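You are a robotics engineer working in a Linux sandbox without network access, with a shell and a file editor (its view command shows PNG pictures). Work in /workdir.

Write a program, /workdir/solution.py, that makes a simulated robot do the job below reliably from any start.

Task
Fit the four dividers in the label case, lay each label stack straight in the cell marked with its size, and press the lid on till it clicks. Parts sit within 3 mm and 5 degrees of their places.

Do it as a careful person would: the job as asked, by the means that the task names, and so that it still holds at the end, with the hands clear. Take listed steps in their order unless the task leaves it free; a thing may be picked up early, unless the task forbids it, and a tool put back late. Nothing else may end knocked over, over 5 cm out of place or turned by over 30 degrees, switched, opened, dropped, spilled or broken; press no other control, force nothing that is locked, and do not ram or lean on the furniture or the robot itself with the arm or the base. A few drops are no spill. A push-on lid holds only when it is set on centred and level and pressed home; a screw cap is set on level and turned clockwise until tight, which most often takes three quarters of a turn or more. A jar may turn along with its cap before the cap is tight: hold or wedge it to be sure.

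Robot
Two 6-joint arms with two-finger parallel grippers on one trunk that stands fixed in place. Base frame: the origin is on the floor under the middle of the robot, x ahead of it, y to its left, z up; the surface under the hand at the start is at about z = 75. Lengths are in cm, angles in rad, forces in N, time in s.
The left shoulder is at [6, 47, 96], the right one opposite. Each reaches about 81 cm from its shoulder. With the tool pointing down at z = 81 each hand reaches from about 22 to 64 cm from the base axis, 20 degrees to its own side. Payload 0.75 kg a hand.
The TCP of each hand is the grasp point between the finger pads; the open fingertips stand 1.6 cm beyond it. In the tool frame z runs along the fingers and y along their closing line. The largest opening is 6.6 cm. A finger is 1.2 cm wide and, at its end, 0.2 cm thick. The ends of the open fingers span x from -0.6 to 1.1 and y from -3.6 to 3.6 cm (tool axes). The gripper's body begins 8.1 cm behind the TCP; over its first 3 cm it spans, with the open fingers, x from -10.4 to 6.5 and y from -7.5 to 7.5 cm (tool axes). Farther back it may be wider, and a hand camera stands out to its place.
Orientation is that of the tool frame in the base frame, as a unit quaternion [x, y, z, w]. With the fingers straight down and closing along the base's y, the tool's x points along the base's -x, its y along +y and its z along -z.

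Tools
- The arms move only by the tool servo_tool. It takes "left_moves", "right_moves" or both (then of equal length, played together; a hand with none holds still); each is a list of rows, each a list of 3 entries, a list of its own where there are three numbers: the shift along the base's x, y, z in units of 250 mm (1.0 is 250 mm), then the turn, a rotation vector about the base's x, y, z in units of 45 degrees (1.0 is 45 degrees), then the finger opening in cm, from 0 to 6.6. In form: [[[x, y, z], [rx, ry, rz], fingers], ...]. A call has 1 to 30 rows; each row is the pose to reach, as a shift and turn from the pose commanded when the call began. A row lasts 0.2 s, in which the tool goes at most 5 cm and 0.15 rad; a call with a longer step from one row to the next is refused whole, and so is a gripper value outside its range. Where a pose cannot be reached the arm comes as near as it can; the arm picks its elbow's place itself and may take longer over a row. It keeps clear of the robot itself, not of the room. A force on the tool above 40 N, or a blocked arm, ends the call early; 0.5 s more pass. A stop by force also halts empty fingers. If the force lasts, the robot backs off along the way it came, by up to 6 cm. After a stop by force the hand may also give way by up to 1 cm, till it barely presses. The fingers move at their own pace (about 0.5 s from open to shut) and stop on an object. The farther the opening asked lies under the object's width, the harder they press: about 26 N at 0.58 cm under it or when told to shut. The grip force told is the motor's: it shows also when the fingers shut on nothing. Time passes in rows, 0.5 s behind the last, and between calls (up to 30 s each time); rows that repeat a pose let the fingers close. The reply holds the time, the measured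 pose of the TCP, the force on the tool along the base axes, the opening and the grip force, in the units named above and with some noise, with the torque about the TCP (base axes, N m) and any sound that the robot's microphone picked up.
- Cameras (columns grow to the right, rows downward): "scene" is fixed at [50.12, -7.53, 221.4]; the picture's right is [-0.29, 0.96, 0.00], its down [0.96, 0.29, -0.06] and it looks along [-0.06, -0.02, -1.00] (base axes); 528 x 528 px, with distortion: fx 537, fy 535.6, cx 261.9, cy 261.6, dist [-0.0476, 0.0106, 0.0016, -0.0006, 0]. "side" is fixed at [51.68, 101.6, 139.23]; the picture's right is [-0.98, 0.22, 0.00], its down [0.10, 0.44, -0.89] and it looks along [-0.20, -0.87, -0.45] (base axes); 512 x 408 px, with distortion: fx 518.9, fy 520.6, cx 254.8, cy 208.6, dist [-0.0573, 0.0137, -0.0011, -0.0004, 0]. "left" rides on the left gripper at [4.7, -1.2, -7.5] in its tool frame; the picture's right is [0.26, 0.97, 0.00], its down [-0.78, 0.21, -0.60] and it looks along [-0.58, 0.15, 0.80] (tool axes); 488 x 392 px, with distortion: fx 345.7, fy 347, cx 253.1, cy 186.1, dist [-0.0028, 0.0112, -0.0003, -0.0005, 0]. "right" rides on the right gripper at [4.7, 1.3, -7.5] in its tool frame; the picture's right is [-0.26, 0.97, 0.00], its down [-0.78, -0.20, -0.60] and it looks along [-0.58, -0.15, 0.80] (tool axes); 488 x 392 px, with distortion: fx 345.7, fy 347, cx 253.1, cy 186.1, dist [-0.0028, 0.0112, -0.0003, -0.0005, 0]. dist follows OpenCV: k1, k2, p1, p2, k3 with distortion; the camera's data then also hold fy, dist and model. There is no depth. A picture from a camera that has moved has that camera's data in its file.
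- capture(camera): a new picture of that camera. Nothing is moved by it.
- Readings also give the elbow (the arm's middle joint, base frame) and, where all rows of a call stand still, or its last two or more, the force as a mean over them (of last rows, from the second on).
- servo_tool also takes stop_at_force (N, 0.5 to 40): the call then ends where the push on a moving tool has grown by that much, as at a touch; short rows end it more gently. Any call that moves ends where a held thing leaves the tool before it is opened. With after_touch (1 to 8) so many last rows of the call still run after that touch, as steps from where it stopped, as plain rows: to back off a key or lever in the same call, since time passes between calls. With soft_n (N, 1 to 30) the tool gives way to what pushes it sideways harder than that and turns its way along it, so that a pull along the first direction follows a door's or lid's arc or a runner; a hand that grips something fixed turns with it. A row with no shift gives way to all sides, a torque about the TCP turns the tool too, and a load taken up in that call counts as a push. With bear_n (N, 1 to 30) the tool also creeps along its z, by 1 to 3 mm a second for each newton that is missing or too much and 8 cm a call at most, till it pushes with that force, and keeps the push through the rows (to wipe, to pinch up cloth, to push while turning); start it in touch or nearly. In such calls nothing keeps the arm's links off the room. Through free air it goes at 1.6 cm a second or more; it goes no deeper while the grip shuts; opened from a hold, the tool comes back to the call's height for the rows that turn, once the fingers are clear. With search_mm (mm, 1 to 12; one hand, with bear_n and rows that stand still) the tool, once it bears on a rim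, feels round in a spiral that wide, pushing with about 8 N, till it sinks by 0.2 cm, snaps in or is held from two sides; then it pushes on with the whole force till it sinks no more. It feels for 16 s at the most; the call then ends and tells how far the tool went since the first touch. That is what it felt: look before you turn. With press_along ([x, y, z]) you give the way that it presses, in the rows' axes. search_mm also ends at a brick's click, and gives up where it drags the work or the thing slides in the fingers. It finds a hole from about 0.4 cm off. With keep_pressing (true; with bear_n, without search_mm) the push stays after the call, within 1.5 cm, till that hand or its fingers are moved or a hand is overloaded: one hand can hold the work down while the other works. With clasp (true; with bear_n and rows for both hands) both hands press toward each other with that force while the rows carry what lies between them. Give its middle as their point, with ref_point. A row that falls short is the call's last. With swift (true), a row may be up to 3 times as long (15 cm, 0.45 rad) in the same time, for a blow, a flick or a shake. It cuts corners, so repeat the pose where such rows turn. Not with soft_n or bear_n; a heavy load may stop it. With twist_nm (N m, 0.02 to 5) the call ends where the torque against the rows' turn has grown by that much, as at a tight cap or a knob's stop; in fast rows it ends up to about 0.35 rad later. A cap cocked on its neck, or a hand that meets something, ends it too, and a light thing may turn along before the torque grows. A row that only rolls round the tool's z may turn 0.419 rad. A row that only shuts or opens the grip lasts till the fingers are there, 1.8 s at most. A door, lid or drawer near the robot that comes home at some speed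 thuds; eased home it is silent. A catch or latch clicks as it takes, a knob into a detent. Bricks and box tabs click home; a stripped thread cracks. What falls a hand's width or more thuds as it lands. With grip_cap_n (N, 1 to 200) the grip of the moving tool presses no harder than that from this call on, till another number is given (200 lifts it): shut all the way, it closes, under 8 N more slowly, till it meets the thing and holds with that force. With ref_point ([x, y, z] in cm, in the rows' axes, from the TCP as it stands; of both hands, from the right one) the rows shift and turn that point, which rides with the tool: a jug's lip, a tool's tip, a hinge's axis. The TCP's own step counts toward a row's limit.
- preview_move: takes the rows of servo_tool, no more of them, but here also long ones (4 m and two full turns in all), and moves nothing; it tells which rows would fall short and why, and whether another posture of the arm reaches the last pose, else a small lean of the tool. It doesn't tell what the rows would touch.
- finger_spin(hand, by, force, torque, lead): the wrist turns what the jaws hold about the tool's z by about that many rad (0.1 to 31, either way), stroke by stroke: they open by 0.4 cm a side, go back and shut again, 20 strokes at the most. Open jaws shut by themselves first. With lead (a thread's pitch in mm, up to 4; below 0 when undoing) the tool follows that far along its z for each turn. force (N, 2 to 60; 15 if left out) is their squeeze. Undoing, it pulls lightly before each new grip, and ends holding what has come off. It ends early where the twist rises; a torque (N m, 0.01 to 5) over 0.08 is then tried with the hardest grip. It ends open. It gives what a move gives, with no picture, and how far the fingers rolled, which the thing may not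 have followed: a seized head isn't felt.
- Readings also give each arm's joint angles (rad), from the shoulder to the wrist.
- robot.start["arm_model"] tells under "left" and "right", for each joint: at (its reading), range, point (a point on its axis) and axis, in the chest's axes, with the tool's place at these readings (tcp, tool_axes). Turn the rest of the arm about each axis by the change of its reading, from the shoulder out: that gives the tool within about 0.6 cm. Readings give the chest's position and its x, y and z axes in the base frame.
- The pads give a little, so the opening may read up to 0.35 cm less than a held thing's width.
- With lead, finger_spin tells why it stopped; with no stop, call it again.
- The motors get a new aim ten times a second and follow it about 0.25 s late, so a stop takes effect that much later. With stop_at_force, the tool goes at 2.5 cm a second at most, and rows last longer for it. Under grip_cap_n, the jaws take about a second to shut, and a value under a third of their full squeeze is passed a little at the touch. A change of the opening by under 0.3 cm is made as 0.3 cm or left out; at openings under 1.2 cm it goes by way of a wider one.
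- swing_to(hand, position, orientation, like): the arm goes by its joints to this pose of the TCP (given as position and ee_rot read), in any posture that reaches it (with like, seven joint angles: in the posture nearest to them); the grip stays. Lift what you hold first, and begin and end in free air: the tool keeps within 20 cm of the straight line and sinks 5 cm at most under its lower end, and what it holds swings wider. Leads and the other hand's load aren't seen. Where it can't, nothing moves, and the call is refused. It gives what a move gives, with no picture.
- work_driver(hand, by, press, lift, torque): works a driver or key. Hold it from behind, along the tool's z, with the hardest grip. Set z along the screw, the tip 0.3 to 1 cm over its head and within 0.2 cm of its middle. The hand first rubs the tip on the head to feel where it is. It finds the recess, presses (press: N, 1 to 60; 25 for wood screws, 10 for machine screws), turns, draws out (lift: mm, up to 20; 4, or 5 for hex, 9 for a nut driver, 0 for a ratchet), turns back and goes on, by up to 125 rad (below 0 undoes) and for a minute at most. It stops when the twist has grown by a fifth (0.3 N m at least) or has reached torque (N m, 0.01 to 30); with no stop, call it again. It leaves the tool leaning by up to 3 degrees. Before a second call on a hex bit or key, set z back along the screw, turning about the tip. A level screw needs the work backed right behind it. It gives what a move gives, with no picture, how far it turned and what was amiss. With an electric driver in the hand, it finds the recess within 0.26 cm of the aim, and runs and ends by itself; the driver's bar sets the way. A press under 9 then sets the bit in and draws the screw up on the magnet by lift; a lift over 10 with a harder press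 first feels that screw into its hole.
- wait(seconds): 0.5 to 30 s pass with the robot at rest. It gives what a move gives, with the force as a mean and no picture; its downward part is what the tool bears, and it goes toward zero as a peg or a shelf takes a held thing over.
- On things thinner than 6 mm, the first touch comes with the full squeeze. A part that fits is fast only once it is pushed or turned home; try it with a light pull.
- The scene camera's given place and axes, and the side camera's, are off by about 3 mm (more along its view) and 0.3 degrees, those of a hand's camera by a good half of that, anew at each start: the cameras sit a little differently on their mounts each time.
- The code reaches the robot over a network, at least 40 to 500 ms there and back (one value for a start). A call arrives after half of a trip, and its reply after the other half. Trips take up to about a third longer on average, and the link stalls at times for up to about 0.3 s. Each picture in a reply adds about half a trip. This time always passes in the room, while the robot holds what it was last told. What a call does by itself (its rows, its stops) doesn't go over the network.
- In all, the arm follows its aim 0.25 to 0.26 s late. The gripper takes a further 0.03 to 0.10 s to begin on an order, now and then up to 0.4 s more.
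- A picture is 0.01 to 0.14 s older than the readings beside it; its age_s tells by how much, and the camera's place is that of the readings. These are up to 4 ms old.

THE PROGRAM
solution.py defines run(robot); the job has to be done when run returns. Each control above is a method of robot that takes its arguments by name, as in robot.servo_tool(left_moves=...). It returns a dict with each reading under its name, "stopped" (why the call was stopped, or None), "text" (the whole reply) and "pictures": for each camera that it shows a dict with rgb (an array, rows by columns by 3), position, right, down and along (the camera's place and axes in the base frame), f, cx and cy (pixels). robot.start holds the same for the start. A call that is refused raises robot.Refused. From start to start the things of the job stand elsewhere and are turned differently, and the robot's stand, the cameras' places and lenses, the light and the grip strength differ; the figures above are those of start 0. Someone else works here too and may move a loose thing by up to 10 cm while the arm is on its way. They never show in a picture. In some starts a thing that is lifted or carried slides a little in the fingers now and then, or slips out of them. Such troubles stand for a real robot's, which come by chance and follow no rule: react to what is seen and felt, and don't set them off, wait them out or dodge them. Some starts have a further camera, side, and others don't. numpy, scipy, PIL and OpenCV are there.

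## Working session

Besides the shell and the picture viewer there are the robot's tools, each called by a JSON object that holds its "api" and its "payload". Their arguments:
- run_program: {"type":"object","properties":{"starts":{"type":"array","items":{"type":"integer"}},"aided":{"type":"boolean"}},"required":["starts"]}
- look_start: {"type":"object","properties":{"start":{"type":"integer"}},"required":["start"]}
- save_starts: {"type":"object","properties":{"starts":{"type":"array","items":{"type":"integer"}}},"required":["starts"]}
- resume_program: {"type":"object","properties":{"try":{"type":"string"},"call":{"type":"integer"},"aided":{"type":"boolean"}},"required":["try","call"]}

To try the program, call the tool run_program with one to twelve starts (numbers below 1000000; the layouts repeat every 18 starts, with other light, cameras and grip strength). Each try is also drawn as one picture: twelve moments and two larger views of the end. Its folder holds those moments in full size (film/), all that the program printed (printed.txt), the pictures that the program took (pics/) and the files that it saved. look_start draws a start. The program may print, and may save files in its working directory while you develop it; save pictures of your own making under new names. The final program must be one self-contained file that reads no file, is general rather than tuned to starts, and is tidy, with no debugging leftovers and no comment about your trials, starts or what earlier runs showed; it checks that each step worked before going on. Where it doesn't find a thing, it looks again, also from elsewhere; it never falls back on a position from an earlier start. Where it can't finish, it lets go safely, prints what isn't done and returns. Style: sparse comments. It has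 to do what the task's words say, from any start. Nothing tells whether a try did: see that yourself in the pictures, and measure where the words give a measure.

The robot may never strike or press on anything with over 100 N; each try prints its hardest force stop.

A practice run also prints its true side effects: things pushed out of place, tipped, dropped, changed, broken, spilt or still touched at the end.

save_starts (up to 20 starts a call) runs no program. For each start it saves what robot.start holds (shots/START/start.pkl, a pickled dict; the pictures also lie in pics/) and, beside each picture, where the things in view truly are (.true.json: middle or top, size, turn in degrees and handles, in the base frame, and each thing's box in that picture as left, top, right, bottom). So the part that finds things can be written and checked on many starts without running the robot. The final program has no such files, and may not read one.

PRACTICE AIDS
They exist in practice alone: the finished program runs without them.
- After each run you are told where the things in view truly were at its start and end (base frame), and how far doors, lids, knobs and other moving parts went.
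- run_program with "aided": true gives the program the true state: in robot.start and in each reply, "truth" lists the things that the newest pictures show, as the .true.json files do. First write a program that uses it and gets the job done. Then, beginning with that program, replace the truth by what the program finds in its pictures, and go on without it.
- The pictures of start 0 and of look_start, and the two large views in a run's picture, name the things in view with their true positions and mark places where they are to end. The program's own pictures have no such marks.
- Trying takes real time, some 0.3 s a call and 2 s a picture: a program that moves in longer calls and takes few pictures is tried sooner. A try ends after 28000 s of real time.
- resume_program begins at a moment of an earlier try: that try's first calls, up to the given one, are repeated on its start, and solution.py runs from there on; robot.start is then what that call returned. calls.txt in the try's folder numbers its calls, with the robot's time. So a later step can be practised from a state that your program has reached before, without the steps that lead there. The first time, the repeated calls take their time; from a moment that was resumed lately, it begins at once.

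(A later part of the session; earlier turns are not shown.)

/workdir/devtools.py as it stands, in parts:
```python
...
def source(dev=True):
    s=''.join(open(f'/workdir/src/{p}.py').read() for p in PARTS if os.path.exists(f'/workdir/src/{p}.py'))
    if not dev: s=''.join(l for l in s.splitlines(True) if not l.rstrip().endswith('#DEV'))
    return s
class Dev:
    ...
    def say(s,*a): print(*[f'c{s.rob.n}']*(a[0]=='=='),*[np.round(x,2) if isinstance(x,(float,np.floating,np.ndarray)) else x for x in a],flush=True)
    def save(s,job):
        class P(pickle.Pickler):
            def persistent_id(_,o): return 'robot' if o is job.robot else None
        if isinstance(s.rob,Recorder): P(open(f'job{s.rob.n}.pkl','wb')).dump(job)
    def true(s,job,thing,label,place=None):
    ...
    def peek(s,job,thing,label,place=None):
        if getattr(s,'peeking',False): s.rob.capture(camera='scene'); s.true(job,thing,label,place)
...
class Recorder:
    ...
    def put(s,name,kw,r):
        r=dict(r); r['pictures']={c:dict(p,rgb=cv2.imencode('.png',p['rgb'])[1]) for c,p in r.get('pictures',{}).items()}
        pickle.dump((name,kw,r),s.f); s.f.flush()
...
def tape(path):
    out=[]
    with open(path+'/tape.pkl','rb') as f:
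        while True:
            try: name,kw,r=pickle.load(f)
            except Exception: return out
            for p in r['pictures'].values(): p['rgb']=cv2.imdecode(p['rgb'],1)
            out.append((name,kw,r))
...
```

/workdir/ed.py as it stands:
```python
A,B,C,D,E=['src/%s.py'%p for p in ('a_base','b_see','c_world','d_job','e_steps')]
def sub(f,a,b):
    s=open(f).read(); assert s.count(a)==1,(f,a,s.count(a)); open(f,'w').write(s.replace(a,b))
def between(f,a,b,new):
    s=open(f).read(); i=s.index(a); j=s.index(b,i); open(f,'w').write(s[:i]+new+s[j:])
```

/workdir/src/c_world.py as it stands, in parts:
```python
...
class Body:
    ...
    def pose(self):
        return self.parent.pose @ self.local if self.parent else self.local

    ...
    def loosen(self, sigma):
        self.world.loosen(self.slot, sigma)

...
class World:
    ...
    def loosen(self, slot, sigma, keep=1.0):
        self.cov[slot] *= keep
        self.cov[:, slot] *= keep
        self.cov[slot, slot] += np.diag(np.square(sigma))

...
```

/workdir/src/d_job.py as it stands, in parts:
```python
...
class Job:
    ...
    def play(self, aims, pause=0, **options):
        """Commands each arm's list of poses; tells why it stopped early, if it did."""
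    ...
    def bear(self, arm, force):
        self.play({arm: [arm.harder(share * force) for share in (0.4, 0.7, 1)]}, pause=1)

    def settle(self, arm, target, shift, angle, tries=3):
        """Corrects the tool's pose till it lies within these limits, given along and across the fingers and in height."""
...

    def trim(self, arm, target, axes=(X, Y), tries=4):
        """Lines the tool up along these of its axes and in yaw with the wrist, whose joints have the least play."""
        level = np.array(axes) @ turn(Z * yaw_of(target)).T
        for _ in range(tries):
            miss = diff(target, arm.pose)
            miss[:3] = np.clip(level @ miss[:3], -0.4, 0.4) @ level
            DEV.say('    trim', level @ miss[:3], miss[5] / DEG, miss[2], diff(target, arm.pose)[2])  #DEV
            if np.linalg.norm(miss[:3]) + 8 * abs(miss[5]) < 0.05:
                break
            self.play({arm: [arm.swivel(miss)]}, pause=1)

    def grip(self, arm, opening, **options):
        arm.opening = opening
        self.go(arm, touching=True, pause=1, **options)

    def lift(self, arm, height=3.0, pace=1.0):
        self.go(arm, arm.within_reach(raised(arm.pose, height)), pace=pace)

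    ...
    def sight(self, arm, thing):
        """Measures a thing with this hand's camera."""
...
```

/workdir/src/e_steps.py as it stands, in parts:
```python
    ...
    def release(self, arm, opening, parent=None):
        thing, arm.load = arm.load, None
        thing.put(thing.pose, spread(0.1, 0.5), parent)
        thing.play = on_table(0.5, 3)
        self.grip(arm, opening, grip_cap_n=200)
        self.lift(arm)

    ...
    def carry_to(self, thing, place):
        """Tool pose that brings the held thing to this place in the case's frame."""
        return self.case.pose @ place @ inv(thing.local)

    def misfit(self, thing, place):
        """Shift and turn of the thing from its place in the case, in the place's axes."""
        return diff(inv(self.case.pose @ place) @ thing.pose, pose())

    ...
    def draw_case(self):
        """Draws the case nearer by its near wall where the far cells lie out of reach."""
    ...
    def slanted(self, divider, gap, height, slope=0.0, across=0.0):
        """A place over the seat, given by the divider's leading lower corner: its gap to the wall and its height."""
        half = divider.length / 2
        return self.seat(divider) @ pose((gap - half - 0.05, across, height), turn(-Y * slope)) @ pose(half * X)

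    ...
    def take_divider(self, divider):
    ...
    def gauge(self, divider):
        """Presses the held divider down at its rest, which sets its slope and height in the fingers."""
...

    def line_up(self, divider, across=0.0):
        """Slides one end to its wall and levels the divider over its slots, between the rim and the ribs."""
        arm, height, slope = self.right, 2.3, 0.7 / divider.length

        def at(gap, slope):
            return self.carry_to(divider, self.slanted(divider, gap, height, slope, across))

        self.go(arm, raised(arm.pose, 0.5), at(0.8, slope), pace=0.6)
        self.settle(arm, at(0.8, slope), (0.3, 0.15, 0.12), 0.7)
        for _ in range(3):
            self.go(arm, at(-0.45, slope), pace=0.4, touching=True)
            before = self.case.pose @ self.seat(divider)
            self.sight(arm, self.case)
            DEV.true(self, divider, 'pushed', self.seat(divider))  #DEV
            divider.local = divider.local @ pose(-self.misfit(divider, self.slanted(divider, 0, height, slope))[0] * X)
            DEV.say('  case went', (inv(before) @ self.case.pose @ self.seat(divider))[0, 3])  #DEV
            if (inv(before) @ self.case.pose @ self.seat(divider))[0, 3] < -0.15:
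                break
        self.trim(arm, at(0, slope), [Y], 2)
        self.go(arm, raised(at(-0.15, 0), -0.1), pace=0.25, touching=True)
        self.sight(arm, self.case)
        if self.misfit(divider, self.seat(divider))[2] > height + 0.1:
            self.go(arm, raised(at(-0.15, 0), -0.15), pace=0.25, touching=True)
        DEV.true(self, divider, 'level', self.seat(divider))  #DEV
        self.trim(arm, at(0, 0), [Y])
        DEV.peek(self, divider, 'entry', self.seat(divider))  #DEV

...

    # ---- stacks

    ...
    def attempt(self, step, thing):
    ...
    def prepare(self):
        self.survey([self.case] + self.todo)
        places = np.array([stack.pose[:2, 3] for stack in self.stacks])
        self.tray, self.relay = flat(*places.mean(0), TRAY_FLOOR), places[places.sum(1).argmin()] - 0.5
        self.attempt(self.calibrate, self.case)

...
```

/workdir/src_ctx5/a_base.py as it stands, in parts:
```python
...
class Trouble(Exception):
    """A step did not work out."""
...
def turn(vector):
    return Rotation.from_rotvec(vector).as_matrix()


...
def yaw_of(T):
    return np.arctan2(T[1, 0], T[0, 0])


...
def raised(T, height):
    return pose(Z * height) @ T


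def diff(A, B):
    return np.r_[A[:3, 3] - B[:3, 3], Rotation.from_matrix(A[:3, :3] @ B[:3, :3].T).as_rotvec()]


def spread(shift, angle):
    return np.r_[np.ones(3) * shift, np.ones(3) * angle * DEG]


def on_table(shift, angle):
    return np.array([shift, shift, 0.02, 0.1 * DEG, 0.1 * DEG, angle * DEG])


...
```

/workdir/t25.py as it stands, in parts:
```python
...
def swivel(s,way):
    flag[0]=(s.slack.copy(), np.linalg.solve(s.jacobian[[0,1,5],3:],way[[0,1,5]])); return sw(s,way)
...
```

```bash
cd /workdir; cat > e1.py <<'EOF'
from ed import *
between(D,"    def trim(self","    def grip(self",'''    def trim(self, arm, target, axes=(X, Y), tries=6):
        """Lines the tool up along these of its axes and in yaw with the wrist, whose joints have the least play."""
        level = np.array(axes) @ turn(Z * yaw_of(target)).T
        for _ in range(tries):
            miss = diff(target, arm.pose)
            miss[:3] = np.clip(level @ miss[:3], -0.4, 0.4) @ level
            if np.linalg.norm(miss[:3]) + 8 * abs(miss[5]) < 0.09:
                break
            self.play({arm: [arm.swivel(0.85 * miss)]}, pause=1)
        DEV.say('    trim', _, level @ diff(target, arm.pose)[:3], diff(target, arm.pose)[5] / DEG)  #DEV

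''')
between(E,"    def line_up(self","    # ---- stacks",'''    def touch_wall(self, divider, across=0.0):
        """Slides the leading end over its ribs till it pushes the case, which tells where that end is."""
        arm, seat, slope = self.right, self.seat(divider), 0.7 / divider.length
        near, goal, beyond = (self.slanted(divider, gap, 2.28, slope, across) for gap in (0.7, 0, -0.45))
        self.go(arm, raised(arm.pose, 0.5), self.carry_to(divider, near), pace=0.6)
        self.settle(arm, self.carry_to(divider, near), (0.3, 0.15, 0.12), 0.7)
        for _ in range(6):
            before = self.case.pose @ seat
            self.go(arm, self.carry_to(divider, beyond), pace=0.4, touching=True)
            if not -0.22 < self.misfit(divider, goal)[2] < 0.22:
                DEV.true(self, divider, 'missed', seat)  #DEV
                self.go(arm, raised(self.carry_to(divider, near), max(0, self.misfit(divider, goal)[2])), pace=0.6)
                self.settle(arm, self.carry_to(divider, near), (0.3, 0.15, 0.12), 0.7)
                self.sight(arm, self.case)
                continue
            self.case.loosen(np.r_[0.3 * abs(seat[:3, 0]), 0.5 * DEG * Z])
            self.sight(arm, self.case)
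            DEV.true(self, divider, 'pushed', seat)  #DEV
            divider.local = divider.local @ pose(-self.misfit(divider, goal)[0] * X)
            DEV.say('  case went', (inv(before) @ self.case.pose @ seat)[0, 3])  #DEV
            if (inv(before) @ self.case.pose @ seat)[0, 3] < -0.15:
                return
        raise Trouble('it does not meet the wall')

    def push_home(self, divider, across=0.0):
        """Levels the divider between the rim and the ribs, lines it up and lowers it; tells how high it stays."""
        arm, seat = self.right, self.seat(divider)

        def at(*where):
            return self.carry_to(divider, self.slanted(divider, *where, across=across))

        self.trim(arm, at(0, 2.2), [Y], 2)
        self.go(arm, at(-0.1, 2.05, 0.6 / divider.length), at(-0.15, 2.15), pace=0.25, touching=True)
        self.case.loosen(np.r_[0.15 * abs(seat[:3, 0]), 0.3 * DEG * Z])
        self.sight(arm, self.case)
        DEV.true(self, divider, 'level', seat)  #DEV
        self.trim(arm, at(0, 2.15), [Y])
        DEV.peek(self, divider, 'entry', seat)  #DEV
        self.go(arm, at(0, 1.5), pace=0.25, touching=True)
        DEV.peek(self, divider, 'in', seat)  #DEV
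        self.go(arm, at(0.05, 0), pace=0.5, touching=True)
        self.bear(arm, 4)
        DEV.say('  down', self.misfit(divider, seat) / spread(1, 1), arm.force)  #DEV
        height = self.misfit(divider, seat)[2]
        self.go(arm, arm.pose, touching=True)
        return height

    def ease_in(self, divider, grasp):
        """Takes hold of whichever end has stuck and rocks it down into its slot."""
        arm, seat, down = self.right, self.seat(divider), []

        def on(along, height, across=0.0):
            return self.case.pose @ seat @ pose((along, across, height)) @ grasp

        def finds(along, height):
            self.grip(arm, 1.3)
            self.go(arm, raised(arm.pose, diff(on(0, 2.1), arm.pose)[2]), on(along, 2.1), on(along, height), pace=1.0)
            self.trim(arm, on(along, height), [Y], 3)
            self.grip(arm, 0)
            DEV.say('  finds', along, arm.gap); DEV.peek(self, divider, 'found', seat)  #DEV
            return arm.gap > 0.4 * THICK

        self.grip(arm, 1.3)
        self.case.loosen(on_table(0.2, 1))
        self.sight(arm, self.case)
        for along in (divider.length / 2 - 3) * np.array(SIGNS * 3):
            down.append(not finds(along, 2.1))
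            if down[-2:] == [True, True]:
                return finds(0, 0.5)
            if not down[-1]:
                for height, across in ((1.6, 0), (1.6, 0.25), (1.6, -0.25), (1.6, 0), (0.6, 0)):
                    self.go(arm, on(along, height, across), pace=0.4, touching=True)
                    DEV.say('  rock', diff(arm.pose, on(along, 0))[:3], arm.force); DEV.peek(self, divider, 'rocked', seat)  #DEV
                self.go(arm, arm.pose, touching=True)
        return False

    def fit_divider(self, divider, across=0.0):
        arm, seat = self.right, self.seat(divider)
        if not arm.load:
            self.draw_case()
            self.take_divider(divider)
        self.gauge(divider)
        self.touch_wall(divider, across)
        height, grasp = self.push_home(divider, across), inv(divider.local)
        arm.load, divider.play = None, on_table(0.5, 3)
        divider.put(self.case.pose @ seat, spread(0.03, 0.2), self.case)
        home = height < 0.3 or self.ease_in(divider, pose(grasp[2, 3] * Z, grasp[:3, :3]))
        self.grip(arm, 1.3)
        self.lift(arm)
        DEV.peek(self, divider, 'placed', seat)  #DEV
        if not home:
            raise Trouble('it does not go home')

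''')
EOF
python e1.py; cat > exp.py <<'EOF'
import numpy as np
def main(ns,robot):
    D=ns['DEV']; D.peeking=True; job=ns['Job'](robot); job.prepare(); arm=job.right
    for k,offs in ((0,(0.2,-0.35,0)),(2,(0.4,-0.2)),(1,(0,0.2,-0.35,0.35)),(3,(-0.2,0))):
        d=job.dividers[k]; seat=job.seat(d); D.save(job)
        for a in offs:
            D.say('==',d.name,a)
            try: job.fit_divider(d,a)
            except ns['Trouble'] as t:
                print('TROUBLE',t)
                if arm.load: return
EOF
python -c "
import devtools; compile(devtools.source(),'s','exec')"
```

```text
(no output)
```

{"api": "run_program", "payload": {"starts": [3], "aided": true}}

```text
start 3: the program ran to its end; ended at 612 s after 603 calls; force stops 0; side effects: divider short is still touched; picture: runs/015_start3/film.png
truly, at the start (base frame, cm): label case middle [43.6, -15.9, 76.5], turned -96.0 degrees; long divider middle [43.8, -32.1, 76.4], turned 0.0 degrees; short divider middle [43.8, -35.6, 76.4], turned 0.0 degrees; long divider middle [43.8, -39.1, 76.4], turned 0.0 degrees; short divider middle [43.8, -42.6, 76.4], turned 0.0 degrees; label stack middle [42.9, 1.3, 76.5], turned -83.0 degrees; label stack middle [36.0, 17.3, 76.5], turned -90.0 degrees; label stack middle [48.6, 10.0, 76.5], turned -89.0 degrees; label stack middle [36.8, 1.2, 76.5], turned -94.0 degrees; label stack middle [48.2, 18.1, 76.5], turned -80.0 degrees; label stack middle [49.0, 1.7, 76.5], turned -91.0 degrees; label stack middle [42.1, 17.6, 76.5], turned -81.0 degrees; label stack middle [36.4, 9.1, 76.5], turned -82.0 degrees; label stack middle [42.5, 9.6, 76.5], turned -87.0 degrees; case lid middle [43.8, -56.2, 77.0], turned -90.0 degrees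; label stack tray middle [42.5, 9.5, 75.6], turned -87.0 degrees
truly, at the end (base frame, cm): label case middle [43.3, -11.1, 76.5], turned -93.0 degrees; long divider middle [45.9, -11.3, 76.4], turned -93.0 degrees; short divider middle [43.4, -8.5, 79.1], turned -4.0 degrees; long divider middle [41.7, -11.1, 76.4], turned -92.0 degrees; short divider middle [43.8, -42.7, 76.4], turned 0.0 degrees; label stack middle [43.2, 4.8, 76.5], turned -86.0 degrees; label stack middle [37.2, 21.2, 76.5], turned -93.0 degrees; label stack middle [49.3, 13.2, 76.5], turned -92.0 degrees; label stack middle [37.1, 5.0, 76.5], turned -97.0 degrees; label stack middle [49.4, 21.3, 76.5], turned -84.0 degrees; label stack middle [49.2, 4.8, 76.5], turned -94.0 degrees; label stack middle [43.3, 21.2, 76.5], turned -84.0 degrees; label stack middle [37.1, 12.9, 76.5], turned -86.0 degrees; label stack middle [43.2, 13.1, 76.5], turned -90.0 degrees; case lid middle [43.8, -56.3, 77.0], turned -90.0 degrees; pink rag middle [62.0, -14.3, 75.2], its own corners [[58.3, -9.2, 75.0], [57.9, -19.4, 75.1], [61.8, -21.4, 75.4], [68.6, -9.2, 75.4]], 75% lying open
```

```bash
cd /workdir; grep -v "^  t[0-9]\|  fit\|slide\|held\|  rest\|pick\|gauged" runs/015_start3/log.txt | sed -n '13,400p' | cut -c1-120 | sed 's/\[[-0. ]*\] true/true/'
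```

```text
c2 == case 0
c8 == long divider 0.2
  pushed [-0.02  0.23  2.63 -0.09 -2.23  0.73] true [-0.02  0.23  2.3 ] 1 2
  case went -0.24
    trim 1 [-0.] -0.19
  level [-0.03  0.15  2.14  0.11  0.23  0.15] true [-0.01  0.13  2.1 ] 0 0
    trim 0 [0.06] -0.15
  entry [-0.03  0.15  2.14  0.11  0.23  0.15] true [-0.02  0.23  2.1 ] 0 0
  in [0.04 0.11 1.58 0.02 0.12 0.2 ] true [0.01 0.03 1.6 ] 0 0
  down [ 0.07  0.16 -0.03 -0.03  0.01  0.01] [ 0.7 -0.1  9.6]
placed true [0.01 0.03 0.  ] 0 0
c40 == long divider -0.35
  pushed [-0.08 -0.26  2.45 -0.13 -2.11  0.09] true [-0.06 -0.28  2.2 ] 0 2
  case went -0.23
    trim 1 [-0.01] 0.0
  level [-0.05 -0.41  2.12 -0.13 -0.28 -0.07] true [ 0.01 -0.38  2.1 ] 0 0
    trim 0 [0.06] 0.07
  entry [-0.05 -0.41  2.12 -0.13 -0.28 -0.07] true [ 0.01 -0.38  2.1 ] 0 0
  in [ 0.12 -0.65  2.08 -0.69 -0.52 -0.15] true [ 0.04 -0.58  2.1 ] 0 0
  down [ 0.33 -0.87  1.35 -1.04 -1.32 -0.38] [-4.4 -5.3 24.2]
    trim 2 [-0.06] -0.07
  finds -5.95 0.2
  found true [ 0.01 -0.69  0.7 ] 0 5
  rock [-0.1  -0.13  1.51] [ 0.4 -2.   2.7]
  rocked true [-0.05 -0.69  0.1 ] 0 4
  rock [-0.23 -0.17  1.53] [ 4.6  2.2 -0.3]
  rocked true [ 0.05 -0.67  0.1 ] 0 4
  rock [ 0.06 -0.06  1.45] [-4.1 -1.1  0.9]
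  rocked true [-0.04 -0.79  0.  ] 0 4
  rock [ 0.07 -0.05  1.45] [5.1 3.4 0.1]
  rocked true [-0.04 -0.79  0.  ] 0 4
  rock [0.05 0.07 0.68] [ 1.5 -0.5  2.8]
  rocked true [-0.02 -0.89  0.  ] 1 2
    trim 0 [0.01] -0.07
  finds 5.95 0.17
  found true [-0.02 -0.89  0.  ] 0 2
  rock [ 0.02 -0.03  1.68] [ 4.6  4.  -1.8]
  rocked true [ 0.08 -0.87  0.  ] 0 1
  rock [-0.26 -0.    1.65] [ 6.1  5.3 -2.8]
  rocked true [ 0.05 -0.67  0.  ] 0 1
  rock [ 0.11 -0.08  1.74] [-5.6 -2.9  1.6]
  rocked true [ 0.09 -0.97  0.1 ] 0 0
  rock [ 0.16 -0.02  1.74] [1.  0.3 0.8]
  rocked true [ 0.1  -1.07  0.  ] 0 0
  rock [0.36 0.1  1.61] [-2.9 -2.8 10.5]
  rocked true [ 0.05 -1.17  0.  ] -1 0
    trim 2 [0.01] 0.15
  finds -5.95 0.0
  found true [ 0.05 -1.17  0.  ] -1 0
    trim 1 [0.01] -0.23
  finds 5.95 0.0
  found true [ 0.03 -0.97  0.  ] -1 9
    trim 1 [-0.04] 0.04
  finds 0 0.2
  found true [-0.01 -0.67  0.  ] -1 1
placed true [-0.01 -0.67  0.  ] -1 0
c124 == long divider 0
  pushed [-0.09 -0.02  2.7   0.04 -2.36  0.51] true [-0.03 -0.08  2.3 ] 1 3
  case went -0.19
    trim 1 [-0.03] 0.2
  level [-0.05  0.07  2.17  0.2  -0.07  0.43] true [-0.05  0.02  2.2 ] 0 1
    trim 1 [0.01] -0.41
  entry [-0.04  0.    2.18  0.11  0.19  0.41] true [-0.03 -0.08  2.2 ] 0 0
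  in [ 0.02  0.08  1.58 -0.01  0.02  0.13] true [-0.05  0.02  1.6 ] 0 0
  down [-0.05  0.1  -0.03  0.1   0.09  0.04] [-3.7 -1.2  8.3]
placed true [-0.05  0.02  0.  ] 0 0
c156 == long divider 0.4
  pushed [ 0.16  0.49  2.47 -0.22 -2.45  0.28] true [-0.08  0.51  2.1 ] 0 2
  case went -0.33
    trim 1 [-0.05] 0.39
  level [ 0.03  0.4   2.11  0.17 -0.13 -0.35] true [0.13 0.44 2.1 ] 0 0
    trim 0 [-0.01] 0.35
  entry [ 0.03  0.4   2.11  0.17 -0.13 -0.35] true [0.13 0.44 2.1 ] 0 0
  in [-0.02  0.51  1.62  0.04  0.14 -0.59] true [0.02 0.53 1.1 ] -1 3
  down [-0.45  0.89  1.33  0.81  1.97 -0.8 ] [-2.4 -2.  23.5]
    trim 1 [0.04] -0.11
  finds -5.95 0.17
  found true [-0.07  0.63  0.7 ] -1 5
  rock [0.13 0.06 1.78] [-4.1 -4.5  3.6]
  rocked true [0.03 0.64 0.7 ] -1 5
  rock [0.25 0.13 1.78] [-4.9 -4.9  3.7]
  rocked true [0.03 0.64 0.7 ] -1 5
  rock [0.07 0.15 1.79] [ 3.9  4.4 -1. ]
  rocked true [-0.07  0.63  0.7 ] -1 5
  rock [0.   0.13 1.77] [-2.5 -2.1  4.7]
  rocked true [-0.02  0.53  0.7 ] -1 5
  rock [0.28 0.44 1.71] [-4.3 -6.1 17.5]
  rocked true [-0.03  0.63  0.6 ] -1 5
    trim 0 [-0.03] -0.4
  finds 5.95 0.17
  found true [-0.02  0.53  0.7 ] -1 5
  rock [0.22 0.35 2.37] [-4.  -2.9 20.5]
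  rocked true [-0.03  0.63  0.7 ] -1 5
  rock [0.37 0.37 2.37] [-6.9 -3.8 12.8]
  rocked true [-0.03  0.63  0.7 ] -1 5
  rock [0.34 0.4  2.37] [ 2.6  1.8 15.4]
  rocked true [-0.03  0.63  0.7 ] -1 5
  rock [0.34 0.38 2.37] [-1.2  0.1  9.6]
  rocked true [-0.03  0.63  0.7 ] -1 5
  rock [0.58 0.49 2.37] [-9.9 -7.7 25.8]
  rocked true [0.07 0.64 0.7 ] -1 5
    trim 2 [-0.01] -0.31
  finds -5.95 0.17
  found true [0.03 0.64 0.7 ] -1 5
  rock [0.1  0.05 1.84] [-0.6 -1.2  9. ]
  rocked true [-0.07  0.63  0.7 ] -1 5
  rock [0.23 0.16 1.84] [-4.8 -4.9  4.9]
  rocked true [-0.07  0.63  0.6 ] -1 5
  rock [0.07 0.15 1.88] [ 6.1  3.7 -0.7]
  rocked true [-0.07  0.63  0.7 ] -1 5
  rock [0.06 0.15 1.84] [-1.2 -1.6  7.1]
  rocked true [-0.07  0.63  0.7 ] -1 5
  rock [0.31 0.4  1.77] [-4.4 -5.  18.6]
  rocked true [0.05 0.54 0.6 ] -1 5
    trim 2 [-0.04] 0.16
  finds 5.95 0.2
  found true [-0.03  0.63  0.7 ] -1 5
  rock [0.28 0.19 2.36] [-5.9 -4.5 12.9]
  rocked true [-0.03  0.63  0.7 ] -1 5
  rock [0.42 0.24 2.36] [-7.  -5.1 17.7]
  rocked true [-0.03  0.63  0.7 ] -1 5
  rock [0.4  0.27 2.36] [ 0.4 -1.9 15.7]
  rocked true [0.07 0.64 0.7 ] -1 5
  rock [0.41 0.27 2.35] [-1.4 -1.9 18.5]
  rocked true [0.07 0.64 0.7 ] -1 5
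  rock [0.69 0.47 2.3 ] [-4.6 -5.4 29.3]
  rocked true [0.07 0.64 0.7 ] 0 5
    trim 0 [0.04] 0.13
  finds -5.95 0.17
  found true [-0.07  0.63  0.7 ] -1 5
  rock [ 0.02 -0.06  1.64] [ 0.1 -0.3  8.9]
  rocked true [0.03 0.64 0.7 ] -1 5
  rock [ 0.03 -0.06  1.64] [-3.7 -3.   4.9]
  rocked true [0.03 0.64 0.7 ] -1 5
  rock [ 0.03 -0.05  1.67] [ 5.1  3.8 -2.1]
  rocked true [0.03 0.64 0.7 ] -1 5
  rock [ 0.01 -0.04  1.68] [ 3.   2.  -1.1]
  rocked true [-0.03  0.63  0.7 ] 0 5
  rock [0.21 0.21 1.61] [-1.8 -3.6 14.6]
  rocked true [0.03 0.64 0.6 ] -1 5
    trim 0 [-0.07] -0.16
  finds 5.95 0.17
  found true [-0.03  0.63  0.7 ] -1 5
  rock [0.19 0.31 2.55] [-5.3 -5.4 22.4]
  rocked true [0.07 0.64 0.7 ] -1 4
  rock [0.58 0.48 2.56] [-8.5 -5.2 19. ]
  rocked true [0.03 0.64 0.7 ] -1 4
  rock [0.56 0.51 2.56] [ 1.7 -0.4 18.6]
  rocked true [0.01 0.84 0.8 ] -2 5
  rock [0.55 0.5  2.57] [-0.1  0.4 16.6]
  rocked true [0.02 0.74 0.7 ] -2 5
  rock [0.67 0.54 2.51] [-6.7 -5.1 33.1]
  rocked true [0.01 0.84 0.7 ] -2 5
placed true [0.01 0.84 0.7 ] -1 5
TROUBLE it does not go home
c284 == long divider -0.2
TROUBLE the case is not where it was
c286 == short divider 0
  missed [-0.18 -0.12  2.3  -0.06 -2.49 -0.34] true [-0.06 -0.14  1.  ] 0 6
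  missed [-0.25 -0.14  2.31 -0.01 -2.7  -0.13] true [-0.   -0.13  1.1 ] -1 6
  pushed [-0.3  -0.15  2.41 -0.3  -2.62 -0.18] true [-0.1  -0.14  1.2 ] -1 6
  case went 0.03
  missed [-0.15 -0.19  2.38 -0.06 -2.72 -0.22] true [-0.   -0.13  1.1 ] -1 6
  missed [-0.23 -0.24  2.38  0.08 -2.8  -0.1 ] true [-0.   -0.13  1.1 ] -1 6
  pushed [ 0.12 -0.1   2.4  -0.11 -2.77 -0.56] true [-0.05 -0.14  1.1 ] -1 6
  case went -0.34
    trim 1 [-0.01] -0.18
  level [ 0.05 -0.01  2.14  0.05 -0.2   0.29] true [ 0.04 -0.04  1.2 ] 0 4
    trim 0 [-0.01] -0.29
  entry [ 0.05 -0.01  2.14  0.05 -0.2   0.29] true [ 0.04 -0.04  1.2 ] 0 4
  in [ 0.07 -0.04  1.52  0.39 -0.18  0.11] true [ 0.04 -0.04  0.6 ] 0 4
  down [ 0.39  0.44  1.21  1.31 -0.74  0.01] [-0.1 -1.6 20.5]
    trim 0 [-0.07] 0.04
  finds -4.45 0.2
  found true [-0.06 -0.04  0.4 ] 0 4
  rock [0.09 0.08 2.01] [-5.3 -6.6  5.2]
  rocked true [0.03 0.06 0.4 ] 0 4
  rock [0.11 0.12 2.01] [-4.2 -5.7  3.9]
  rocked true [0.03 0.06 0.4 ] 0 4
  rock [ 0.07 -0.    2.04] [5.5 7.4 0.4]
  rocked true [ 0.04 -0.04  0.4 ] 0 4
  rock [0.08 0.08 2.01] [-5.3 -5.1  4.7]
  rocked true [ 0.04 -0.04  0.4 ] 0 4
  rock [0.1  0.14 1.57] [-1.4 -2.5 10.7]
  rocked true [-0.07  0.06  0.6 ] 0 4
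    trim 1 [-0.02] 0.04
  finds 4.45 0.17
  found true [-0.03  0.06  0.4 ] 0 4
  rock [ 0.21 -0.04  2.01] [9.1 6.8 1.9]
  rocked true [-0.07  0.06  0.4 ] 0 3
  rock [0.3  0.16 1.94] [-8.  -8.2  6.3]
  rocked true [-0.07  0.06  0.3 ] 0 4
  rock [-0.02 -0.13  1.98] [ 1.3  0.5 -1.5]
  rocked true [ 0.04 -0.04  0.4 ] 0 4
  rock [-0.04 -0.11  1.94] [-8.8 -6.9  4. ]
  rocked true [ 0.04 -0.04  0.4 ] 0 4
  rock [0.15 0.11 1.91] [-6.2 -7.3 13.5]
  rocked true [ 0.04 -0.04  0.3 ] 0 4
    trim 1 [0.03] 0.13
  finds -4.45 0.17
  found true [-0.07  0.06  0.4 ] 0 4
  rock [0.06 0.1  2.13] [-0.4 -1.8  7.6]
  rocked true [0.03 0.06 0.4 ] 0 4
  rock [0.22 0.36 2.14] [-4.3 -6.5  6.3]
  rocked true [-0.07  0.06  0.4 ] 0 4
  rock [0.1  0.16 2.18] [5.7 6.4 1. ]
  rocked true [ 0.04 -0.04  0.4 ] 0 3
  rock [0.1  0.19 2.16] [-5.  -5.2  5.5]
  rocked true [-0.06 -0.04  0.4 ] -1 4
  rock [0.2  0.33 2.04] [-3.4 -3.9 17.5]
  rocked true [0.03 0.06 0.5 ] 0 2
    trim 2 [0.04] -0.09
  finds 4.45 0.17
  found true [-0.03  0.06  0.3 ] 0 4
  rock [0.05 0.03 2.01] [-1.4 -0.7  7.8]
  rocked true [-0.03  0.06  0.3 ] 0 4
  rock [0.12 0.14 2.03] [-2.9 -2.9  8.6]
  rocked true [0.03 0.06 0.3 ] 0 4
  rock [0.06 0.04 2.04] [8.6 8.4 0.4]
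  rocked true [ 0.04 -0.04  0.3 ] 0 4
  rock [0.21 0.15 2.02] [-7.1 -6.6  3.5]
  rocked true [-0.07  0.06  0.4 ] 0 4
  rock [0.3  0.25 1.95] [ 0.  -0.3 17.3]
  rocked true [ 0.04 -0.04  0.3 ] 0 4
    trim 1 [0.02] 0.17
  finds -4.45 0.17
  found true [ 0.04 -0.04  0.4 ] 0 4
  rock [0.08 0.08 2.15] [ 0.8  0.3 11.9]
  rocked true [-0.06 -0.04  0.4 ] 0 3
  rock [0.25 0.32 2.16] [-4.1 -4.3  5.9]
  rocked true [-0.02 -0.04  0.5 ] 0 3
  rock [0.08 0.03 2.2 ] [5.6 7.1 0.7]
  rocked true [ 0.04 -0.04  0.5 ] 0 3
  rock [0.05 0.04 2.17] [-3.5 -4.9  4.7]
  rocked true [-0.02 -0.04  0.5 ] 0 3
  rock [0.24 0.35 2.07] [-5.6 -5.6 17.3]
  rocked true [-0.03  0.06  0.6 ] 0 2
    trim 0 [0.03] 0.4
  finds 4.45 0.2
  found true [-0.02 -0.04  0.3 ] 0 4
  rock [-0.02  0.11  2.09] [ 4.4  4.9 11.5]
  rocked true [-0.02 -0.04  0.3 ] 0 4
  rock [0.12 0.25 2.11] [-8.2 -7.5  6.3]
  rocked true [ 0.04 -0.04  0.3 ] 0 4
  rock [-0.01  0.1   2.15] [9.5 8.2 2.4]
  rocked true [-0.06 -0.04  0.3 ] 0 4
  rock [0.11 0.11 2.13] [-8.5 -6.7  5.2]
  rocked true [ 0.04 -0.04  0.3 ] 0 4
  rock [0.35 0.35 2.08] [ 1.   0.6 18.1]
  rocked true [ 0.04 -0.04  0.3 ] 0 4
placed true [-0.07  0.06  0.3 ] 0 4
TROUBLE it does not go home
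c428 == short divider 0.2
  pushed [ 0.24  0.04  2.37 -0.21 -2.39 -1.27] true [ 0.34 -0.03  1.5 ] -1 5
  case went -0.5
    trim 1 [0.03] 0.17
  level [ 0.13  0.4   2.5   0.27 -0.07 -0.51] true [0.32 0.37 1.9 ] -1 3
    trim 3 [0.06] -0.04
  entry [ 0.23  0.25  2.48 -0.34  0.18  0.04] true [0.43 0.28 1.8 ] 0 3
  in [ 0.32  0.33  2.    0.55 -0.42 -0.19] true [0.43 0.28 0.8 ] 0 7
  down [ 0.43  0.6   1.73  1.57 -0.56 -0.42] [-1.6 -4.  22.9]
    trim 0 [0.05] 0.17
  finds -4.45 0.2
  found true [0.55 0.04 0.  ] -4 12
  rock [-0.06  0.03  2.01] [-2.2 -1.9  5.8]
  rocked true [ 0.6  -0.07  0.  ] -5 12
  rock [0.11 0.3  2.03] [-5.6 -6.9  4.7]
  rocked true [0.76 0.14 0.  ] -3 12
  rock [0.04 0.   2.05] [5.2 7.  0.3]
  rocked true [ 0.7  -0.07  0.  ] -5 12
  rock [0.02 0.01 1.99] [-5.6 -5.8  4.1]
  rocked true [ 0.7  -0.07  0.  ] -4 12
  rock [0.16 0.13 1.83] [-1.  -2.2 18.4]
  rocked true [0.65 0.04 0.  ] -3 11
    trim 2 [-0.1] 0.09
  finds 4.45 0.2
  found true [ 1.56 -0.14  0.  ] 5 11
  rock [0.24 0.1  2.13] [ 0.7  3.3 15.2]
  rocked true [ 1.56 -0.14  0.  ] 4 11
  rock [0.33 0.15 2.14] [-4.2 -3.9 12.5]
  rocked true [ 1.56 -0.14  0.  ] 4 11
  rock [0.2  0.01 2.16] [9.1 9.  3.5]
  rocked true [ 1.56 -0.14  0.  ] 4 11
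  rock [0.19 0.01 2.14] [-5.3 -3.9  6.8]
  rocked true [ 1.56 -0.14  0.  ] 4 11
  rock [0.47 0.27 2.13] [-8.1 -6.3 18.1]
  rocked true [ 1.61 -0.17  0.  ] 3 11
    trim 2 [-0.05] -0.06
  finds -4.45 0.2
  found true [0.83 0.03 0.  ] 2 11
  rock [ 0.04 -0.09  1.91] [6.8 7.  9.2]
  rocked true [0.78 0.05 0.  ] 2 11
  rock [-0.2   0.17  1.91] [-5.  -6.4  4.1]
  rocked true [0.64 0.02 0.  ] 2 11
  rock [-0.27  0.11  1.89] [5.6 6.8 5.5]
  rocked true [0.58 0.03 0.  ] 2 11
  rock [-0.31  0.08  1.88] [-6.2 -4.6  3.1]
  rocked true [0.64 0.02 0.  ] 1 10
  rock [-0.16  0.35  1.87] [-3.3 -4.7 16.6]
  rocked true [0.54 0.01 0.  ] 2 10
    trim 2 [0.07] 0.06
  finds 4.45 0.2
  found true [ 0.55 -0.04  0.  ] -2 11
  rock [ 0.03 -0.17  2.09] [-8.4 -6.9 12.7]
  rocked true [ 0.55 -0.04  0.  ] -2 10
  rock [0.28 0.03 2.09] [-5.7 -6.4  8.9]
  rocked true [ 0.65 -0.04  0.  ] -2 10
  rock [ 0.29 -0.01  2.11] [8.5 9.9 4.1]
  rocked true [ 0.65 -0.04  0.  ] -2 10
  rock [0.28 0.   2.1 ] [-1.5 -2.4  7.1]
  rocked true [ 0.65 -0.04  0.  ] -2 10
  rock [0.36 0.07 2.07] [ 1.8 -0.8 20.9]
  rocked true [0.55 0.06 0.  ] -2 10
    trim 2 [-0.09] -0.23
  finds -4.45 0.2
  found true [0.63 0.05 0.1 ] 3 11
  rock [ 0.06 -0.04  1.95] [-2.6 -4.1  1. ]
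  rocked true [0.53 0.04 0.1 ] 3 11
  rock [-0.02  0.04  1.92] [-3.6 -6.3  2.1]
  rocked true [0.43 0.03 0.1 ] 3 11
  rock [-0.16 -0.15  1.83] [4.1 4.8 0. ]
  rocked true [0.48 0.02 0.  ] 2 10
  rock [-0.16 -0.16  1.82] [-3.  -3.   2.6]
  rocked true [0.48 0.02 0.  ] 2 10
  rock [0.06 0.18 1.79] [-4.7 -6.4 14.3]
  rocked true [0.48 0.02 0.  ] 3 10
    trim 2 [0.01] 0.22
  finds 4.45 0.2
  found true [0.43 0.1  0.  ] 1 10
  rock [-0.06 -0.01  2.  ] [-8.8 -6.7  6.2]
  rocked true [0.43 0.1  0.  ] 2 10
  rock [0.02 0.05 2.  ] [-6.8 -6.   6.5]
  rocked true [0.43 0.1  0.  ] 2 10
  rock [ 0.04 -0.05  2.04] [8.9 8.5 4.1]
  rocked true [ 0.44 -0.    0.  ] 2 10
  rock [0.24 0.06 2.01] [-7.8 -6.3  7.1]
  rocked true [ 0.44 -0.    0.  ] 2 10
  rock [0.26 0.09 1.99] [ 3.1  1.4 18.1]
  rocked true [ 0.44 -0.    0.  ] 2 10
placed true [ 0.45 -0.2   0.  ] -1 12
TROUBLE it does not go home
c568 == short divider -0.35
  missed [-0.33 -0.46  2.3  -0.01 -2.7  -0.09] true [ 0.32 -0.42  1.7 ] 0 4
  missed [-0.39 -0.39  2.38 -0.04 -2.84 -0.29] true [ 0.31 -0.32  1.8 ] 0 4
  missed [-0.36 -0.33  2.27 -0.13 -2.35  0.26] true [ 0.31 -0.32  1.8 ] 0 4
  pushed [-0.29 -0.25  2.61  0.06 -2.78 -0.07] true [ 0.3  -0.22  2.1 ] 0 4
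  case went -0.01
  pushed [-0.31 -0.3   2.65  0.07 -2.64 -0.15] true [-0.09 -0.35  2.1 ] 0 4
  case went -0.06
  pushed [-0.18 -0.4   2.74  0.06 -2.73 -0.39] true [-0.04 -0.45  2.2 ] -1 4
  case went -0.08
TROUBLE it does not meet the wall
```

```bash
cd /workdir; grep -n "c27[6-9]\|c28[0-9]\|c29[0-4]" runs/015_start3/log.txt | cut -c1-150; export OMP_NUM_THREADS=1; python -c "
import devtools,numpy as np
t=devtools.tape('runs/015_start3'); last=None
for i,(n,k,r) in enumerate(t):
    tr=r.get('truth'); tr=tr.get('things') if isinstance(tr,dict) else tr
    c=[x for x in tr or [] if x['name']=='label case']
    if c:
        p=np.array(c[0]['centre'])
        if last is None or np.abs(p-last).max()>0.5: print(i,n,k.get('camera'),p,c[0]['yaw'],c[0]['tilt']); last=p
"
```

```text
385:  t302 c277 r n4 [ 38.9 -20.   80.2] err [5.5 5.1 9.7] [ 1.1 -1.3 -0.2] F [-0.  0. 17.] g 0.17  
388:  t304 c279 r n7 [ 39.1 -20.   80.2] err [ 6.7  5.4 19.1] [ 1.9 -2.  -0.4] F [-7. -5. 33.] g 0.17  
391:  t305 c281 r n1 [ 39.1 -20.   80.2] err [-0.  -0.2  0.5] [ 0.2 -0.3  0.1] F [-1. -0. 13.] g 0.17  
392:  t306 c282 r n1 [ 38.9 -20.2  79.9] err [0. 0. 0.] [0. 0. 0.] F [0. 1. 2.] g 1.29  
393:  t308 c283 r n5 [ 38.9 -20.2  82.7] err [ 0.5 -0.2 -1.8] [-0.  -0.1  0.2] F [-0.  1. -4.] g 1.29  
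396:c284 == long divider -0.2
397:  t309 c285 r n4 [ 38.9 -15.4  83.6] err [-3.2 -0.4  0.6] [-0.2  0.2  0.3] F [1. 0. 2.] g 6.6  
398:  t309 c285 l n1 [34.  24.8 91.8] err [-0.5 -0.1  2.2] [-0.2 -0.   0.1] F [ 3. -2. -3.] g 6.6  
402:c286 == short divider 0
403:  t314 c287 r n19 [ 43.9 -35.6  83.7] err [1.6 1.7 2.2] [ 0.8  2.4 -0.7] F [2. 0. 2.] g 6.6  
404:  t314 c287 l n1 [34.  24.9 91.1] err [ 0.4  0.2 -4. ] [ 0.   0.2 -0.1] F [-2.  1.  0.] g 6.6  
407:  t316 c289 r n4 [ 43.8 -35.7  79.9] err [ 0.7  0.5 -0.8] [-0.1  0.1  0.3] F [2. 0. 2.] g 6.6  
411:  t317 c291 r n1 [ 43.7 -35.8  79.1] err [-0.1  0.1 -0.3] [ 0.2 -0.2  0. ] F [1. 0. 1.] g 2.01  
412:  t318 c292 r n2 [ 43.7 -35.8  77.6] err [ 0.1 -0.6  0.6] [-0.1 -0.1  0. ] F [-2.  0.  2.] g 2.01  
413:  t319 c293 r n1 [ 43.8 -35.8  77.5] err [0. 0. 0.] [0. 0. 0.] F [ 0. -1.  6.] g 0.2  
414:  t320 c294 r n5 [ 43.8 -35.8  80.4] err [-0.5 -0.2 -1.6] [-0.1  0.4 -0.1] F [ 1.  0. -4.] g 0.2  
0 start None [ 43.6 -15.9  76.5] -96.0 0
63 servo_tool None [ 43.6 -16.5  76.5] -98.0 0
82 servo_tool None [ 43.  -16.2  76.5] -98.0 0
103 servo_tool None [ 43.1 -15.6  76.5] -97.0 0
131 servo_tool None [ 42.4 -15.5  76.5] -97.0 0
182 servo_tool None [ 42.8 -14.8  76.5] -99.0 0
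192 servo_tool None [ 42.4 -14.2  76.5] -97.0 0
215 servo_tool None [ 42.9 -13.6  76.5] -98.0 0
232 servo_tool None [ 42.8 -12.8  76.5] -97.0 0
256 servo_tool None [ 42.6 -12.2  76.5] -97.0 0
273 servo_tool None [ 43.  -11.6  76.5] -97.0 0
311 servo_tool None [ 42.4 -11.5  76.5] -96.0 0
317 servo_tool None [ 41.6 -11.4  76.5] -95.0 0
347 servo_tool None [ 42.3 -11.1  76.5] -95.0 0
363 servo_tool None [ 40.8 -10.8  76.5] -92.0 0
400 servo_tool None [ 41.4 -11.   76.5] -95.0 0
425 servo_tool None [ 42.  -10.8  76.5] -95.0 0
445 servo_tool None [ 41.3 -10.7  76.5] -93.0 0
463 servo_tool None [ 37.9 -10.8  76.5] -86.0 0
468 servo_tool None [ 37.5 -10.2  76.5] -89.0 0
478 servo_tool None [ 42.9 -10.7  76.5] -97.0 0
484 servo_tool None [ 43.6 -10.5  76.5] -97.0 0
496 servo_tool None [ 38.4 -10.5  76.5] -83.0 0
500 servo_tool None [ 37.2 -10.2  76.5] -95.0 0
514 servo_tool None [ 42.5 -10.4  76.5] -100.0 0
517 servo_tool None [ 43.6 -11.1  76.5] -91.0 0
531 servo_tool None [ 38.6 -10.9  76.5] -77.0 0
535 servo_tool None [ 37.2 -10.3  76.5] -97.0 0
549 servo_tool None [ 42.6 -10.4  76.5] -102.0 0
553 servo_tool None [ 43.3 -11.   76.5] -95.0 0
561 servo_tool None [ 43.9 -10.7  76.5] -95.0 0
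602 servo_tool None [ 43.3 -11.1  76.5] -93.0 0
```

```bash
cd /workdir; cat > e1.py <<'EOF'
from ed import *
between(E,"    def push_home(self","    # ---- stacks",'''    def push_home(self, divider, across=0.0):
        """Levels the divider between the rim and the ribs, lines it up, rocks it into its slots and lowers it."""
        arm, seat = self.right, self.seat(divider)

        def at(gap, height, slope=0.0, sway=0.0):
            return self.carry_to(divider, self.slanted(divider, gap, height, slope, across + sway))

        self.trim(arm, at(0, 2.2), [Y], 2)
        self.go(arm, at(-0.1, 2.05, 0.6 / divider.length), at(-0.15, 2.15), pace=0.25, touching=True)
        self.case.loosen(np.r_[0.15 * abs(seat[:3, 0]), 0.3 * DEG * Z])
        self.sight(arm, self.case)
        DEV.true(self, divider, 'level', seat)  #DEV
        self.trim(arm, at(0, 2.15), [Y])
        DEV.peek(self, divider, 'entry', seat)  #DEV
        self.go(arm, at(0, 1.75), pace=0.25, touching=True)
        DEV.peek(self, divider, 'in', seat)  #DEV
        for sway in (0.17, -0.17, 0):
            self.trim(arm, at(0, 1.75, 0, sway), [Y], 2)
            DEV.peek(self, divider, 'rocked', seat)  #DEV
        for height in (1.3, 0.9, 0.5, -0.1):
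            self.go(arm, at(0.05, height), pace=0.4, touching=True)
            DEV.peek(self, divider, 'lower', seat)  #DEV
            if self.misfit(divider, seat)[2] > height + 0.45:
                break
        else:
            self.bear(arm, 4)
        DEV.say('  down', self.misfit(divider, seat) / spread(1, 1), arm.force)  #DEV
        if self.misfit(divider, seat)[2] > 0.3:
            raise Trouble('it sticks above its place')
        self.go(arm, arm.pose, touching=True)
        self.release(arm, 1.3, self.case)
        divider.put(self.case.pose @ seat, spread(0.03, 0.2), self.case)
        DEV.peek(self, divider, 'placed', seat)  #DEV

    def fit_divider(self, divider, across=0.0):
        if not self.right.load:
            self.draw_case()
            self.take_divider(divider)
        self.gauge(divider)
        self.touch_wall(divider, across)
        self.push_home(divider, across)

''')
EOF
python e1.py; cat > exp.py <<'EOF'
import numpy as np
def main(ns,robot):
    D=ns['DEV']; D.peeking=True; job=ns['Job'](robot); job.prepare(); arm=job.right
    for k,offs in ((0,(0.3,-0.3)),(2,(0.3,-0.3)),(1,(0.3,-0.3)),(3,(-0.3,0.3))):
        d=job.dividers[k]
        for a in offs:
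            it=iter([a,0,0,0,0,0])
            job.attempt(lambda d: job.fit_divider(d,next(it)),d)
EOF
python -c "
import devtools; compile(devtools.source(),'s','exec')"
```

```text
(no output)
```

{"api": "run_program", "payload": {"starts": [3], "aided": true}}

```text
start 3: the program ran to its end; ended at 506 s after 509 calls; force stops 0; side effects: none; picture: runs/016_start3/film.png
truly, at the start (base frame, cm): label case middle [43.6, -15.9, 76.5], turned -96.0 degrees; long divider middle [43.8, -32.1, 76.4], turned 0.0 degrees; short divider middle [43.8, -35.6, 76.4], turned 0.0 degrees; long divider middle [43.8, -39.1, 76.4], turned 0.0 degrees; short divider middle [43.8, -42.6, 76.4], turned 0.0 degrees; label stack middle [42.9, 1.3, 76.5], turned -83.0 degrees; label stack middle [36.0, 17.3, 76.5], turned -90.0 degrees; label stack middle [48.6, 10.0, 76.5], turned -89.0 degrees; label stack middle [36.8, 1.2, 76.5], turned -94.0 degrees; label stack middle [48.2, 18.1, 76.5], turned -80.0 degrees; label stack middle [49.0, 1.7, 76.5], turned -91.0 degrees; label stack middle [42.1, 17.6, 76.5], turned -81.0 degrees; label stack middle [36.4, 9.1, 76.5], turned -82.0 degrees; label stack middle [42.5, 9.6, 76.5], turned -87.0 degrees; case lid middle [43.8, -56.2, 77.0], turned -90.0 degrees; label stack tray middle [42.5, 9.5, 75.6], turned -87.0 degrees
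truly, at the end (base frame, cm): label case middle [41.7, -15.1, 76.5], turned -102.0 degrees; long divider middle [44.2, -15.6, 76.4], turned -102.0 degrees; short divider middle [42.3, -12.1, 76.4], turned -12.0 degrees; long divider middle [39.2, -14.5, 76.4], turned -102.0 degrees; short divider middle [41.0, -18.1, 76.4], turned -12.0 degrees; label stack middle [42.9, 1.3, 76.5], turned -83.0 degrees; label stack middle [36.0, 17.3, 76.5], turned -90.0 degrees; label stack middle [48.6, 10.0, 76.5], turned -89.0 degrees; label stack middle [36.8, 1.2, 76.5], turned -94.0 degrees; label stack middle [48.2, 18.1, 76.5], turned -80.0 degrees; label stack middle [49.0, 1.7, 76.5], turned -91.0 degrees; label stack middle [42.1, 17.6, 76.5], turned -81.0 degrees; label stack middle [36.4, 9.1, 76.5], turned -82.0 degrees; label stack middle [42.5, 9.6, 76.5], turned -87.0 degrees; case lid middle [43.8, -56.3, 77.0], turned -90.0 degrees; pink rag middle [62.0, -14.3, 75.2], its own corners [[58.3, -9.2, 75.0], [57.9, -19.4, 75.1], [61.8, -21.4, 75.4], [68.6, -9.2, 75.4]], 75% lying open
```

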